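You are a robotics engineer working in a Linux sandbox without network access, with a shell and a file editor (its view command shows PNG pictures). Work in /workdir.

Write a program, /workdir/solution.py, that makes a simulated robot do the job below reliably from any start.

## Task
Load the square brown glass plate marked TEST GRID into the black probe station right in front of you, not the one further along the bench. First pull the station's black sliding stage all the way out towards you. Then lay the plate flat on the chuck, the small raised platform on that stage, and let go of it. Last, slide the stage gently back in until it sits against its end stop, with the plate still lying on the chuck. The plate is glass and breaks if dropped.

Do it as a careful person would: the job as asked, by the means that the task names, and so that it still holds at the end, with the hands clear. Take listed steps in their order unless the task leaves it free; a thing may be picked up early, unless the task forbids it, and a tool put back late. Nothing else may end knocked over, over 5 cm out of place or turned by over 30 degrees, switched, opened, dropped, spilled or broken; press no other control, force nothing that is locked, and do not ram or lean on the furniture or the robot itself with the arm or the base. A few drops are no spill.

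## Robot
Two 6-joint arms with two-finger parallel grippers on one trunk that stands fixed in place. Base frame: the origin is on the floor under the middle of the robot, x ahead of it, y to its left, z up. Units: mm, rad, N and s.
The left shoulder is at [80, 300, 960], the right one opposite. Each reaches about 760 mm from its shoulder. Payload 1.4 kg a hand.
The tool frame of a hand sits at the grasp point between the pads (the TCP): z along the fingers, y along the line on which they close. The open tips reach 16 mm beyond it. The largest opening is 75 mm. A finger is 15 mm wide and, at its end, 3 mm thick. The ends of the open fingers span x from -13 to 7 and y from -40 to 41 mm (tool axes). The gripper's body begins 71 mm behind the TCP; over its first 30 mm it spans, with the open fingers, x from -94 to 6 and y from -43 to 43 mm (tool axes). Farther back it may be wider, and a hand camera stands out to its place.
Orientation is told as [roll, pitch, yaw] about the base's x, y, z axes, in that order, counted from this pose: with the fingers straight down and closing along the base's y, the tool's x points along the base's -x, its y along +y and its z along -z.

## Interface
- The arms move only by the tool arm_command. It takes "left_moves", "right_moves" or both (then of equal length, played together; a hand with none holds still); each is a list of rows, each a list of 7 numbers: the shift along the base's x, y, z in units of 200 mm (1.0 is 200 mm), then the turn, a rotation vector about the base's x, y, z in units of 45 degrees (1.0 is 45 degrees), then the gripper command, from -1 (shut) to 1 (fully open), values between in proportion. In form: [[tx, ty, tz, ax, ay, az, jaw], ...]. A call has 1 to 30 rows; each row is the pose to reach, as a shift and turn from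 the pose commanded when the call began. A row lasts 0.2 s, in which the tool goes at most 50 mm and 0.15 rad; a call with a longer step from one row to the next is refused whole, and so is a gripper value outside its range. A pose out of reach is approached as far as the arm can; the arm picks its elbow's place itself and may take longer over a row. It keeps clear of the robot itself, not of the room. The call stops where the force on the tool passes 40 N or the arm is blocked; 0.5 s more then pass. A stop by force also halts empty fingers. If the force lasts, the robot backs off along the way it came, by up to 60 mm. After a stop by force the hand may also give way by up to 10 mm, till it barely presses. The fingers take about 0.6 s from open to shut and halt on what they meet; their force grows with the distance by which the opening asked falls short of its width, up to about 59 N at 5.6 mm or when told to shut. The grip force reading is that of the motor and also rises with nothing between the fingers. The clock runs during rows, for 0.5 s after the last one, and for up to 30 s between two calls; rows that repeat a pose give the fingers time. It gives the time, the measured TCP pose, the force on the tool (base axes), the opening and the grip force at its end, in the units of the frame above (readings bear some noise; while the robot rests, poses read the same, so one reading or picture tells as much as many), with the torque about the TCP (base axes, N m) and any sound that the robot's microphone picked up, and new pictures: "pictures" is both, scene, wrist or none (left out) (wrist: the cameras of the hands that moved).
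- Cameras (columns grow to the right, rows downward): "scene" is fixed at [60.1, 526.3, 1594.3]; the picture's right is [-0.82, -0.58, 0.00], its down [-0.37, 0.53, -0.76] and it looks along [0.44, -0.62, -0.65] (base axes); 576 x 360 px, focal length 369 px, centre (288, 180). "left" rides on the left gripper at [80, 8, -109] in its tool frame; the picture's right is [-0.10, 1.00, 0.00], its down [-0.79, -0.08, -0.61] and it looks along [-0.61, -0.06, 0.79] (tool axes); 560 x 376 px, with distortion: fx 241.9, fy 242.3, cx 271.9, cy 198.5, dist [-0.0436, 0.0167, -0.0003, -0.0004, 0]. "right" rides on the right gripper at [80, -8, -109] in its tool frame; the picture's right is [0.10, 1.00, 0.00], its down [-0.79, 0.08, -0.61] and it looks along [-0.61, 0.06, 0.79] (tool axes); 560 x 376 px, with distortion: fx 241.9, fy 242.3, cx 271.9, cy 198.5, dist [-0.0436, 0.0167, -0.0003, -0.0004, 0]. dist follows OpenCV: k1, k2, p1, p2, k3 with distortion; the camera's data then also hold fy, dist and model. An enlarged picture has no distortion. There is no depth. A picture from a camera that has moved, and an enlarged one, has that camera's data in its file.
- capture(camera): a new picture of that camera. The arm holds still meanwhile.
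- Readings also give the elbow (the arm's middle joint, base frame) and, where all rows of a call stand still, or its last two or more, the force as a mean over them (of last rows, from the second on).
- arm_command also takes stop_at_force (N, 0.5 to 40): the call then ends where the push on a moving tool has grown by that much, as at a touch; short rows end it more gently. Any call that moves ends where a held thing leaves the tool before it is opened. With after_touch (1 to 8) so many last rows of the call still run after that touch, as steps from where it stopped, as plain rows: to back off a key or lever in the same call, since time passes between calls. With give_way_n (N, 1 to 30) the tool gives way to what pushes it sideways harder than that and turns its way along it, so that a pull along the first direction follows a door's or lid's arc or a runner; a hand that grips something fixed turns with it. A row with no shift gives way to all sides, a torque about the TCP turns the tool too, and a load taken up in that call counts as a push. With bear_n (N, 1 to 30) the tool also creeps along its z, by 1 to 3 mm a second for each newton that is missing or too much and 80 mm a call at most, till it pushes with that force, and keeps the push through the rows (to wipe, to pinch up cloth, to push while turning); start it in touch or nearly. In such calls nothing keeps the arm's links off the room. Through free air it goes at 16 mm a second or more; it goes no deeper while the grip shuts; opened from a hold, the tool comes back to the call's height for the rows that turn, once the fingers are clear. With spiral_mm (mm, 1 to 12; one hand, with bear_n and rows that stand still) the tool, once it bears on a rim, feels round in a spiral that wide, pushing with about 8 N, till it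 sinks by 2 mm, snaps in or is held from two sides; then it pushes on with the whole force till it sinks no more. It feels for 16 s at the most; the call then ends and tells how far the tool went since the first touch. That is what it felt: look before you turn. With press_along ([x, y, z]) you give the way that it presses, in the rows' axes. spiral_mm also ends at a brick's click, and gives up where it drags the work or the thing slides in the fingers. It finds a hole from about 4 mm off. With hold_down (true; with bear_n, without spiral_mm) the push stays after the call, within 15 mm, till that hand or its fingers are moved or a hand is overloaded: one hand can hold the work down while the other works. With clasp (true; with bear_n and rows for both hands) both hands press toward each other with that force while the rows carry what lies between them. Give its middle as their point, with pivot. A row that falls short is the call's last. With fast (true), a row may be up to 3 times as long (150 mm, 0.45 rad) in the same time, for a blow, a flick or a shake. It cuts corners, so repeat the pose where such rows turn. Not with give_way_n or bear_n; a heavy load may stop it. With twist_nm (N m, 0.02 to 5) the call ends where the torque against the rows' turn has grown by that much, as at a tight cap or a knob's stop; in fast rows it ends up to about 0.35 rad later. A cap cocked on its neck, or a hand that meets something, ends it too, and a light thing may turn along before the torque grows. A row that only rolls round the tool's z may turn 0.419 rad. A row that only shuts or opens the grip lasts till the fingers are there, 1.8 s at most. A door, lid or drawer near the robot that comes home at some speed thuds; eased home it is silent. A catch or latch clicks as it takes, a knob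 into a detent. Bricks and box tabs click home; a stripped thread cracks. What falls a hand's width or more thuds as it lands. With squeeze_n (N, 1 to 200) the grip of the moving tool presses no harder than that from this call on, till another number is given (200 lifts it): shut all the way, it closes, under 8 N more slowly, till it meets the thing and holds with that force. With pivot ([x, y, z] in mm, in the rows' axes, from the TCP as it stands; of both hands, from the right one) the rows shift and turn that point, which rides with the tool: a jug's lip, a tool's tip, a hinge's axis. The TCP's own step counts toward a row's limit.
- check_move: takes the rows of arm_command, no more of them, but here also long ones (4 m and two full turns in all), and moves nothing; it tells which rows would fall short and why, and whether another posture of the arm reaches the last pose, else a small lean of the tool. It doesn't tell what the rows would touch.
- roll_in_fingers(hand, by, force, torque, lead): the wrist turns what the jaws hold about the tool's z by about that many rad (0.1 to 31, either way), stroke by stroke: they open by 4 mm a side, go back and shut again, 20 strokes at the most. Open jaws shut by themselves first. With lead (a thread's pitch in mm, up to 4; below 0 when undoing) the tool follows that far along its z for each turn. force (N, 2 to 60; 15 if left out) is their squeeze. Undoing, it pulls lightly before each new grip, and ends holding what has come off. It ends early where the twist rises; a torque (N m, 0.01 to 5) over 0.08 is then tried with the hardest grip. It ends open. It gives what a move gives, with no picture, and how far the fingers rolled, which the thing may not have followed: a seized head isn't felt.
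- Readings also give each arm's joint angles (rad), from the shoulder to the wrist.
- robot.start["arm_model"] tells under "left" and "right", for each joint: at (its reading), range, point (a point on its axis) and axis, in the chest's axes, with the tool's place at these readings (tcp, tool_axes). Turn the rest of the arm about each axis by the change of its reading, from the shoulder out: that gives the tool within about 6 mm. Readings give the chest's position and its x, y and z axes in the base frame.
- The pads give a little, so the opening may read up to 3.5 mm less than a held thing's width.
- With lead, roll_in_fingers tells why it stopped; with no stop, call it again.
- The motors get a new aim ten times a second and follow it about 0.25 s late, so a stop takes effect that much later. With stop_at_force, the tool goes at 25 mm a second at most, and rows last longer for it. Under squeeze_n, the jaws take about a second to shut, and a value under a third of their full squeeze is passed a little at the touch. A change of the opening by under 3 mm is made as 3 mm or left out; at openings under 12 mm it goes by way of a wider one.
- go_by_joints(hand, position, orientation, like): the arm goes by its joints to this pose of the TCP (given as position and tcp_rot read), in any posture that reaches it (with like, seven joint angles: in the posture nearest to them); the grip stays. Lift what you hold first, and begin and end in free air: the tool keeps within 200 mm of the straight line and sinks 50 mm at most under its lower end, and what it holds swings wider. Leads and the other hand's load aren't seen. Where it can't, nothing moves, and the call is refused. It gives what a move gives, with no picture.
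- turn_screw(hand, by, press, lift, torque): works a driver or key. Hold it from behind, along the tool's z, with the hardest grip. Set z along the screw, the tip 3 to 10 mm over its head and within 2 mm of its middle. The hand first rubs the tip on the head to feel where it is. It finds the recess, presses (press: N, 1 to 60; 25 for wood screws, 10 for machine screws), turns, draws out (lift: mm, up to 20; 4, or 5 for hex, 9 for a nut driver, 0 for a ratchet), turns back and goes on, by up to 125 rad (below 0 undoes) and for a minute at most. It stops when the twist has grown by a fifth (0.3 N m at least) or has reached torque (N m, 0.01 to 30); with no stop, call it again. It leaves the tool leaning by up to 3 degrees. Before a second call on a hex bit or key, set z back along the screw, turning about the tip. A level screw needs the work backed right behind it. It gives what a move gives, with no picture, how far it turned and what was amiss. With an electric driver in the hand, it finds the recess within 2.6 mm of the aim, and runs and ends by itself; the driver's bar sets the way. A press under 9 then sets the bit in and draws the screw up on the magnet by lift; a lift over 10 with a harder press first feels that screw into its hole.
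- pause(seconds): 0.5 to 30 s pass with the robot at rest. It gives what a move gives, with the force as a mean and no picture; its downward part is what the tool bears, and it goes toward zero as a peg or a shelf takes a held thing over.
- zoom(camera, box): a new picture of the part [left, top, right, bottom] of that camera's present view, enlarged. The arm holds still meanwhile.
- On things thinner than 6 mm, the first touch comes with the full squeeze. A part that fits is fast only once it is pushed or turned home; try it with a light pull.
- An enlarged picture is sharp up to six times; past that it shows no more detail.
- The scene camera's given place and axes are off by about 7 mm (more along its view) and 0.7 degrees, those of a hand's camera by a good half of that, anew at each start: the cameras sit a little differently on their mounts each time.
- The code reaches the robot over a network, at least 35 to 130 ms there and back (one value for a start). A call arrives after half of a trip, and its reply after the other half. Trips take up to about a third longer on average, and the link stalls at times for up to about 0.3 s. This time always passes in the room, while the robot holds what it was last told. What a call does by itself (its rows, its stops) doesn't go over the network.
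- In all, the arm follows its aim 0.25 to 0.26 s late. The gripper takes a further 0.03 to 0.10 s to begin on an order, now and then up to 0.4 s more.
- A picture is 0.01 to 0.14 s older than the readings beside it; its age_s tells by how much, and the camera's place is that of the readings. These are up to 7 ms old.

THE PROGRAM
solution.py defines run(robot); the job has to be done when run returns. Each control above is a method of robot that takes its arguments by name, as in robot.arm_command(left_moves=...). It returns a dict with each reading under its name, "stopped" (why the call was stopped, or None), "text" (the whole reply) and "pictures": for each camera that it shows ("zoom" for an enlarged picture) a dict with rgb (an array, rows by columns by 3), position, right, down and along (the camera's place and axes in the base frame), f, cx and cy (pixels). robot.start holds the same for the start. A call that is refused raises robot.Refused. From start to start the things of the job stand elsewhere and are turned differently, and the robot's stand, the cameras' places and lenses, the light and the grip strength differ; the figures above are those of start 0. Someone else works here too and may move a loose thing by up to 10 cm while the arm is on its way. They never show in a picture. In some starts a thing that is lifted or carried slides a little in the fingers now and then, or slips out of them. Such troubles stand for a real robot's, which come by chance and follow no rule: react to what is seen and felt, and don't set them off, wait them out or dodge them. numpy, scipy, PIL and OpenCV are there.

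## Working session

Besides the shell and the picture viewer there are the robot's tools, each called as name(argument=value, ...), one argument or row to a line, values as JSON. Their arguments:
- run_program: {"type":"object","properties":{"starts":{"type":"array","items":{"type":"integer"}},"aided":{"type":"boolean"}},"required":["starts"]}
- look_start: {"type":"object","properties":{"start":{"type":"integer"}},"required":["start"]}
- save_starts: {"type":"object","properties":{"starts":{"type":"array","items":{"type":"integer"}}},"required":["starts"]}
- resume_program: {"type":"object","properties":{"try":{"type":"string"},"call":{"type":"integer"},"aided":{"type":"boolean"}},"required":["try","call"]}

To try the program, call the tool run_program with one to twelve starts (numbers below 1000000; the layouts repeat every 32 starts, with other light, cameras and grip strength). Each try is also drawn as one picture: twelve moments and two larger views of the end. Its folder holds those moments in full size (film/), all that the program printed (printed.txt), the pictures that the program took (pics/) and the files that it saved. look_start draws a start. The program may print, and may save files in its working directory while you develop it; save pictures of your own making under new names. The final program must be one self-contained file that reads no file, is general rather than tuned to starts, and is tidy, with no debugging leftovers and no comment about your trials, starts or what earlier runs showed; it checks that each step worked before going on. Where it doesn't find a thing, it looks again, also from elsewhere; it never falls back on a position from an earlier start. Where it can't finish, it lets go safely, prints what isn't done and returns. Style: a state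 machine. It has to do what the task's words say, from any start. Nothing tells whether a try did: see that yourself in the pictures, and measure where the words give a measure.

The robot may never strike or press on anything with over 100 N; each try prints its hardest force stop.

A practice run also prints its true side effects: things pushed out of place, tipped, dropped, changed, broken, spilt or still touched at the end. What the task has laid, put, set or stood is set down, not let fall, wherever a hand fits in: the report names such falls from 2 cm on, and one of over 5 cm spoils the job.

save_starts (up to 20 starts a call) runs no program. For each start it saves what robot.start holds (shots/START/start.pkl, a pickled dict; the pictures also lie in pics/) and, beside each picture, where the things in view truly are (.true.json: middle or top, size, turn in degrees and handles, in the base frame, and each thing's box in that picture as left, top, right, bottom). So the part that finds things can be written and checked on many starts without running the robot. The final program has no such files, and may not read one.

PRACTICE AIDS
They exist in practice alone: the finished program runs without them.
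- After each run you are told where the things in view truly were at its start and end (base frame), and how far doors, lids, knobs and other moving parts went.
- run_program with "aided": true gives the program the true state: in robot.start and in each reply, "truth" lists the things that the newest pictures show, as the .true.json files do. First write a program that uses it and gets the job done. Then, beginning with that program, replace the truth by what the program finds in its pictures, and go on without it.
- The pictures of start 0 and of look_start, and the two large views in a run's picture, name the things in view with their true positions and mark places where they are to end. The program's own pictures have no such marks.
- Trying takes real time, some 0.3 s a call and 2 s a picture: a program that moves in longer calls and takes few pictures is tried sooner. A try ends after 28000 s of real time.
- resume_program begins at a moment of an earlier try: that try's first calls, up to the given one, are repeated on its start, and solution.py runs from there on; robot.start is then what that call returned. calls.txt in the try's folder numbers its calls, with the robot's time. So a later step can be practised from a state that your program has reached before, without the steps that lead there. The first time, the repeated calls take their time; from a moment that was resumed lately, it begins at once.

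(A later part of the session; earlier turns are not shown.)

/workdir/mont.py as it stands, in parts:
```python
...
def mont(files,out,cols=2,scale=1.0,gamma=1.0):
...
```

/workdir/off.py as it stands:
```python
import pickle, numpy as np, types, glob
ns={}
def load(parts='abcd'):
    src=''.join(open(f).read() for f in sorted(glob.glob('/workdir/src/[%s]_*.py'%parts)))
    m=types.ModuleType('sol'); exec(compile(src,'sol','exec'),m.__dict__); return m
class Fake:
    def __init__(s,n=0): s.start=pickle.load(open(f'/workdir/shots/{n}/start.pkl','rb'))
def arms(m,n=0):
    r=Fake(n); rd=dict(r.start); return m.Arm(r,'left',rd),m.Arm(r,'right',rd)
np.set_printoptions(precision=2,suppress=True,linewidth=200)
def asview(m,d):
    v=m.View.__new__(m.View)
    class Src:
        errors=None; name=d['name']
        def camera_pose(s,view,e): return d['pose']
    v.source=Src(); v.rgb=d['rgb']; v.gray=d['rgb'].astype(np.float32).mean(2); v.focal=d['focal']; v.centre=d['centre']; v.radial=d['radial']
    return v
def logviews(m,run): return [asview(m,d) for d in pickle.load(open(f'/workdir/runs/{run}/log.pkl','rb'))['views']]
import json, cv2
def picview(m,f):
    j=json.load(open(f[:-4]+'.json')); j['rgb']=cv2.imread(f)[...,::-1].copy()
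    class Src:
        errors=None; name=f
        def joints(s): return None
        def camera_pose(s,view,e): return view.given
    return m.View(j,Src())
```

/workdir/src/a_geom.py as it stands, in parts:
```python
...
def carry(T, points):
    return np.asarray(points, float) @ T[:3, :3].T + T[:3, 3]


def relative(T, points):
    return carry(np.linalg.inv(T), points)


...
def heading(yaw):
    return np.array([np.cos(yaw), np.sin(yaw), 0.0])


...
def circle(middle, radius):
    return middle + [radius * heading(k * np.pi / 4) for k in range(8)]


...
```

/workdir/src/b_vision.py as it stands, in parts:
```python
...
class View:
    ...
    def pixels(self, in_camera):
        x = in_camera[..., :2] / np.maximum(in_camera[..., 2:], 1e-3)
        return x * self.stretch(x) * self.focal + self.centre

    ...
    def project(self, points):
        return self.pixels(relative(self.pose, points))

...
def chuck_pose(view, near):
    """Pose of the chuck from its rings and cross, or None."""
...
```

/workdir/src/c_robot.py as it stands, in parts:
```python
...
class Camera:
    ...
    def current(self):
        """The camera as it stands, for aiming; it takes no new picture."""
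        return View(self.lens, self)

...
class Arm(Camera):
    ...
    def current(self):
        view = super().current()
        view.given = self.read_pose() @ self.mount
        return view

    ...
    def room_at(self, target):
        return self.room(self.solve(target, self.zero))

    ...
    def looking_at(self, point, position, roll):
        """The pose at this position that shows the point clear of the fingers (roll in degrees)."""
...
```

View /workdir/v/m.png

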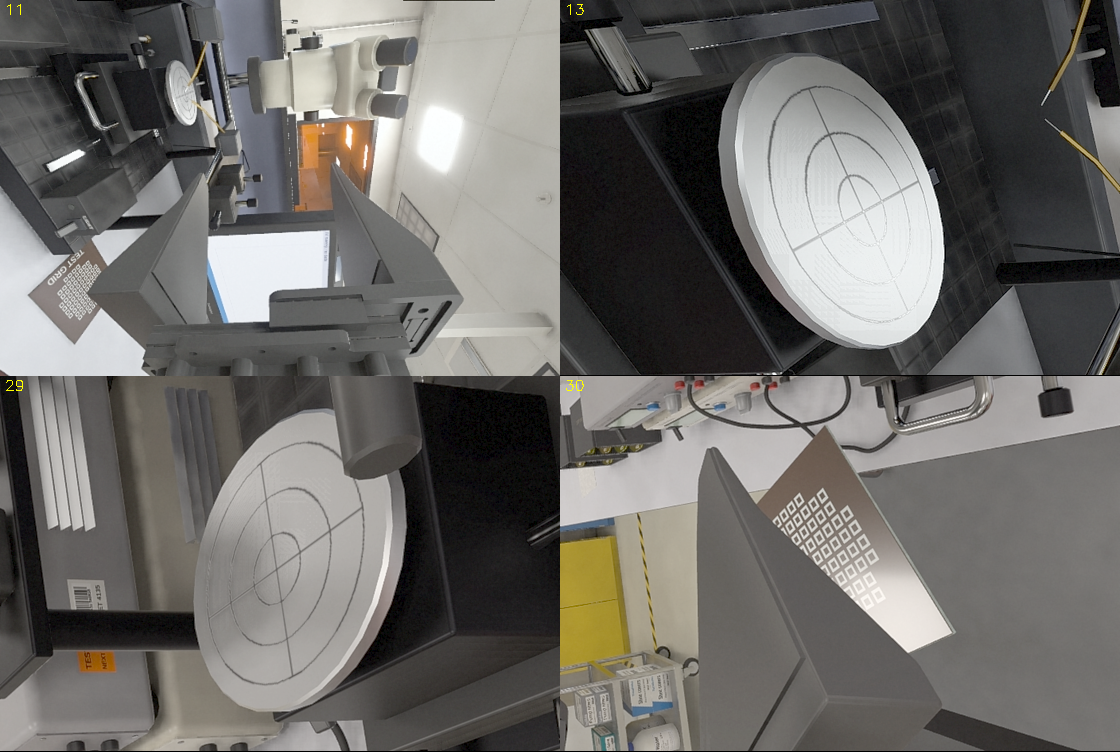

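```bash
cd /workdir; cat > t21.py <<'EOF'
from off import *; from mont import mont
from scipy.optimize import least_squares
m=load(); V=logviews(m,'013_start13')
a,b=V[13],V[29]
ca=m.chuck_pose(a,np.array([565,45,1106.])); cb=m.chuck_pose(b,np.array([565,38,1110.]))
def f(p):
    hx,hy,d=p
    return np.r_[a.project(m.carry(ca,[-hx,hy,-d]))-[65,112], b.project(m.carry(cb,[-hx,-hy,-d]))-[456,258], b.project(m.carry(cb,[hx,-hy,-d]))-[277,340]]
r=least_squares(f,[50,50,20]); print(r.x,r.fun)
ims=[]
for v,c in((a,ca),(b,cb)):
    im=(255*(v.rgb[...,::-1]/255.)**0.5).astype(np.uint8).copy()
    hx,hy,d=r.x
    cv2.polylines(im,[v.project(m.carry(c,[[-hx,hy,-d],[hx,hy,-d],[hx,-hy,-d],[-hx,-hy,-d]])).round().astype(np.int32)],True,(0,255,0),1)
    for z in (0,-10): cv2.polylines(im,[v.project(m.carry(c,[52*m.heading(t)+[0,0,z] for t in np.arange(0,6.3,0.1)])).round().astype(np.int32)],True,(0,0,255),1)
    ims.append(im)
mont(ims,'v/m.png',2,1.0)
EOF
python3 t21.py; sed -n '/done find_station/,/done pull_stage/p' runs/013_start13/notes.txt | cut -c1-150
```

```text
[-5.16 -5.57 72.32] [  91.    119.07  -43.15  -67.01  139.7  -124.33]
== done find_station
  handle [ 654.    61.7 1003.1] dip 31
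    . l 6 t37 [ 512.9   97.  1096.8] lag [ 0.2  0.4 -5.7] [ 0.6  1.1 -0.2] F [-2.2  2.  -1.6] gap 45.1 0.1 
    . l 6 t39 [ 611.9   72.6 1026.8] lag [ 4.8 -1.3 -0.3] [ 0.2 -0.6 -0.4] F [-7.2  3.1 -1.4] gap 45.1 0.1 
    . l 1 t39 [ 617.7   71.  1027.4] lag [ 3.9 -1.2 -1.2] [ 0.1 -0.3 -0.6] F [-5.7  2.5 -0.7] gap 45.1 0.1 
    . l 3 t41 [ 639.3   64.7 1016.2] lag [ 2.9 -0.1 -3. ] [ 0.1  0.2 -0.3] F [-7.5  3.2 -1.8] gap 45.1 0.0 
    . l 1 t42 [ 638.5   65.6 1015.1] lag [ 1.8  0.1 -4.6] [-0.1  0.6 -0.3] F [ 1.7 -1.4  0.7] gap 45.1 0.0 
    . l 2 t42 [ 653.6   61.  1004.8] lag [ 3.3  0.5 -4.7] [ 0.1  0.6 -0.4] F [-7.6  3.6 -1.6] gap 45.1 0.0 
    . l 3 t44 [ 654.    60.9 1004.9] lag [ 2.9  0.5 -4.8] [ 0.2  0.6 -0.2] F [-6.3  5.1  0.4] gap 9.9 52.9 
    . l 20 t49 [ 486.3   59.2 1005.4] lag [-7.4  2.5 -5.6] [0.8 1.6 0.2] F [ 7.2 -4.7  1.4] gap 9.9 52.9 
    . l 2 t50 [ 483.8   59.  1005.2] lag [-8.5  2.7 -5.4] [0.8 1.7 0.2] F [ 6.4 -2.4  0.9] gap 9.9 52.8 
    . l 2 t51 [ 479.5   58.9 1005. ] lag [-7.6  2.6 -5.2] [0.7 1.6 0.1] F [4.6 0.1 0.1] gap 9.9 53.1 
    . l 2 t52 [ 475.9   59.  1005.3] lag [-7.5  2.6 -5.5] [0.7 1.6 0.1] F [ 5.8 -2.4  0.3] gap 9.9 53.3 
    . l 2 t53 [ 472.6   59.  1005.3] lag [-7.8  2.6 -5.5] [0.7 1.6 0.1] F [ 5.9 -2.3  0.2] gap 9.9 53.0 
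    . l 2 t54 [ 471.    58.9 1005.2] lag [-9.7  2.8 -5.4] [0.7 1.6 0. ] F [ 6.  -2.8  0. ] gap 9.9 52.9 
    . l 2 t55 [ 467.2   58.9 1005.5] lag [-9.3  2.6 -5.7] [0.7 1.6 0. ] F [ 9.2 -5.7  1. ] gap 9.9 52.7 
    . l 2 t56 [ 463.9   59.1 1005.4] lag [-9.6  2.5 -5.6] [0.8 1.6 0.1] F [ 6.1 -1.5 -0.1] gap 9.9 53.2 
    . l 2 t57 [ 462.3   58.9 1005.3] lag [-11.5   2.7  -5.6] [0.8 1.6 0.2] F [10.1 -3.8 -0.9] gap 9.9 53.0 
    . l 2 t58 [ 462.1   58.7 1005.4] lag [-14.8   2.8  -5.8] [0.9 1.8 0.2] F [12.4 -4.3 -0.7] gap 9.9 53.1 
    . l 2 t59 [ 461.9   58.7 1005.7] lag [-18.1   2.8  -6.2] [1.2 2.2 0.2] F [15.6 -5.3 -0.8] gap 9.9 53.3 
  creep 24.441006987237348 (3.5, np.float64(16.261957122146754), np.float64(34.261957122146754))
    . l 4 t61 [ 463.1   59.3 1005.2] lag [-1.2 -0.6  2.5] [-0.   0.2  0.1] F [1.2 0.4 0.4] gap 9.9 53.5 
    . l 3 t62 [ 463.    59.1 1005.3] lag [-1.2 -0.5  2.4] [-0.   0.2  0.2] F [-0.8  2.  -1.3] gap 44.9 0.1 
    . l 3 t63 [ 439.3   63.  1027.5] lag [-2.3  1.9  1.7] [ 0.1 -0.2  0.3] F [ 3.7 -2.4 -0.6] gap 44.9 0.1 
    . l 2 t64 [ 402.9   71.7 1045.2] lag [-0.9  0.8  5.5] [-0.4 -0.5  0.5] F [-1.1  4.2 -4.5] gap 44.9 0.1 
    . l 7 t66 [ 428.7   33.1 1271.5] lag [ 1.4 -2.8 -1.6] [ 0.3 -0.2  0.2] F [ 2.2 -1.1  2.3] gap 44.9 0.1 
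  chuck left v13 [ 565.    45.6 1106.6] yaw -0.5 tilt [0. 0.] 
    . l 7 t69 [ 341.8  199.3 1135.6] lag [-1.9  0.6 -5.6] [ 0.6  0.4 -0.4] F [ 1.  -3.4  1.9] gap 44.9 0.1 
== done pull_stage
```

View /workdir/v/m.png

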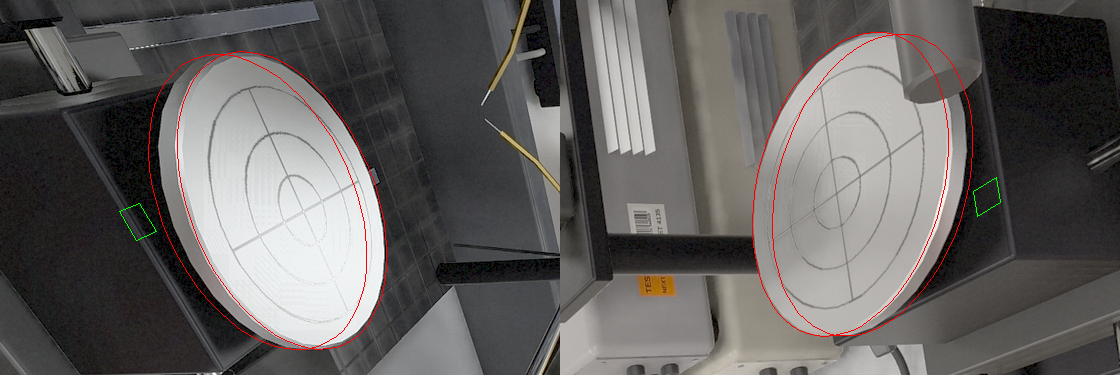

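```bash
cd /workdir; sed -i 's/\[hx,-hy,-d\]))-\[277,340\]/[-hx,hy,-d]))-[277,340]/; s/\[456,258\]/[454,258]/' t21.py; python3 t21.py
```

```text
[43.26 43.46 28.68] [-1.09  0.86 -1.57 -2.7   0.18  2.05]
```

```bash
cd /workdir; cat > t22.py <<'EOF'
from off import *
from itertools import product
m=load(); L,R=arms(m)
res=[]
P=[np.array([x,y,1105.]) for x in (570,620) for y in (-10,40,90)]
P=[P[0],P[5],P[2],P[3]]
for x,y,z,roll,ab in product((330,380,430),(-40,-100,-160,-220),(1180,1230,1280,1330),(-135,-90,-45,0,45,90,135),(0,60,120,180)):
    rooms=[];el=[];off=[]
    for p in P:
        T=R.looking_at(p+[0,0,ab],np.array([x,y,z],float),roll)
        r=R.room_at(T); rooms.append(r)
        if r<0.1: break
        C=T@R.mount
        e=C[:3,3]-p; el.append(np.degrees(np.arctan2(e[2],np.hypot(*e[:2]))))
        v=R.current(); px=v.pixels(m.relative(C,m.circle(p,60)))
        # clear of frame and fingers
        ok=(px[:,1].min()>15)&(px[:,0].min()>15)&(px[:,0].max()<545)
        fin=(px[:,1]>150)&(px[:,0]>120-(px[:,1]-150)*0.9+50)&(px[:,0]<370+(px[:,1]-150)*0.9)|(px[:,1]>270)
        if not ok or fin.any(): rooms.append(-1); break
    if min(rooms)>=0.1: res.append((min(el),x,y,z,roll,ab,min(rooms),np.linalg.norm(e),C[:3,3]))
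seen={}
for r in sorted(res,key=lambda r:-r[0]):
    seen[r[4]]=seen.get(r[4],0)+1
    if seen[r[4]]<=5: print(np.array(r[:8]),r[8].round())
EOF
time python3 t22.py
```

```text
[  33.32  430.   -100.   1330.    -90.    180.      0.37  416.22] [ 369. -217. 1365.]
[  32.99  380.    -40.   1330.    -90.    180.      0.53  440.89] [ 282. -129. 1361.]
[  31.53  430.    -40.   1280.    -90.    120.      0.46  373.82] [ 343. -136. 1322.]
[  31.13  430.   -100.   1280.    -90.     60.      0.16  393.29] [ 378. -209. 1343.]
[  30.62  380.   -100.   1330.    -90.    180.      0.47  452.54] [ 303. -208. 1360.]
[  30.48  380.   -100.   1330.     90.    120.      0.39  453.66] [ 251.  -71. 1361.]
[  30.45  380.    -40.   1330.     90.    180.      0.32  431.58] [ 259.   21. 1339.]
[  29.67  330.    -40.   1330.     90.    120.      0.12  482.2 ] [ 210.   19. 1357.]
[  28.33  430.   -100.   1280.     90.     60.      0.35  390.19] [ 303.  -76. 1323.]
[  28.28  380.   -100.   1330.     90.    180.      0.48  443.61] [ 247.  -70. 1338.]
[  26.24  380.   -220.   1280.    135.     60.      0.12  489.35] [ 270. -240. 1358.]
[  25.95  330.   -220.   1280.    135.      0.      0.16  521.34] [ 225. -228. 1366.]
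[  23.27  430.   -220.   1230.    135.      0.      0.18  431.4 ] [ 327. -247. 1315.]
[  22.06  380.   -100.   1280.    -45.     60.      0.22  424.31] [ 286. -198. 1286.]
[  21.72  380.   -220.   1230.    135.      0.      0.15  464.79] [ 272. -239. 1310.]
[  20.25  380.   -100.   1280.     45.     60.      0.37  422.21] [ 244. -106. 1272.]
[  19.95  380.   -160.   1280.    -45.     60.      0.34  447.6 ] [ 306. -274. 1283.]
[  19.95  330.   -100.   1280.    -45.     60.      0.28  465.94] [ 228. -191. 1281.]
[  19.66  330.    -40.   1280.     45.     60.      0.25  453.23] [ 197.  -13. 1268.]
[  18.91  380.   -100.   1280.      0.     60.      0.18  420.64] [ 258. -158. 1261.]
[  18.67  430.   -100.   1230.    -45.      0.      0.27  365.26] [ 348. -207. 1248.]
[  18.37  330.   -160.   1280.    -45.     60.      0.4   486.54] [ 245. -266. 1279.]
[  18.33  380.   -160.   1280.     45.     60.      0.22  445.64] [ 249. -194. 1269.]
[  18.32  330.   -100.   1280.     45.     60.      0.45  464.08] [ 194. -100. 1267.]
[  17.11  380.   -160.   1280.      0.     60.      0.19  444.17] [ 273. -241. 1258.]
[  17.1   330.   -100.   1280.      0.     60.      0.28  462.68] [ 206. -151. 1256.]
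[  16.88  330.   -160.   1280.     45.     60.      0.38  484.79] [ 197. -185. 1265.]
[  15.76  330.   -160.   1280.      0.     60.      0.33  483.47] [ 217. -231. 1254.]
[  15.07  430.   -100.   1230.      0.      0.      0.23  365.26] [ 313. -170. 1222.]
real	0m20.991s
user	0m20.971s
sys	0m0.056s
```

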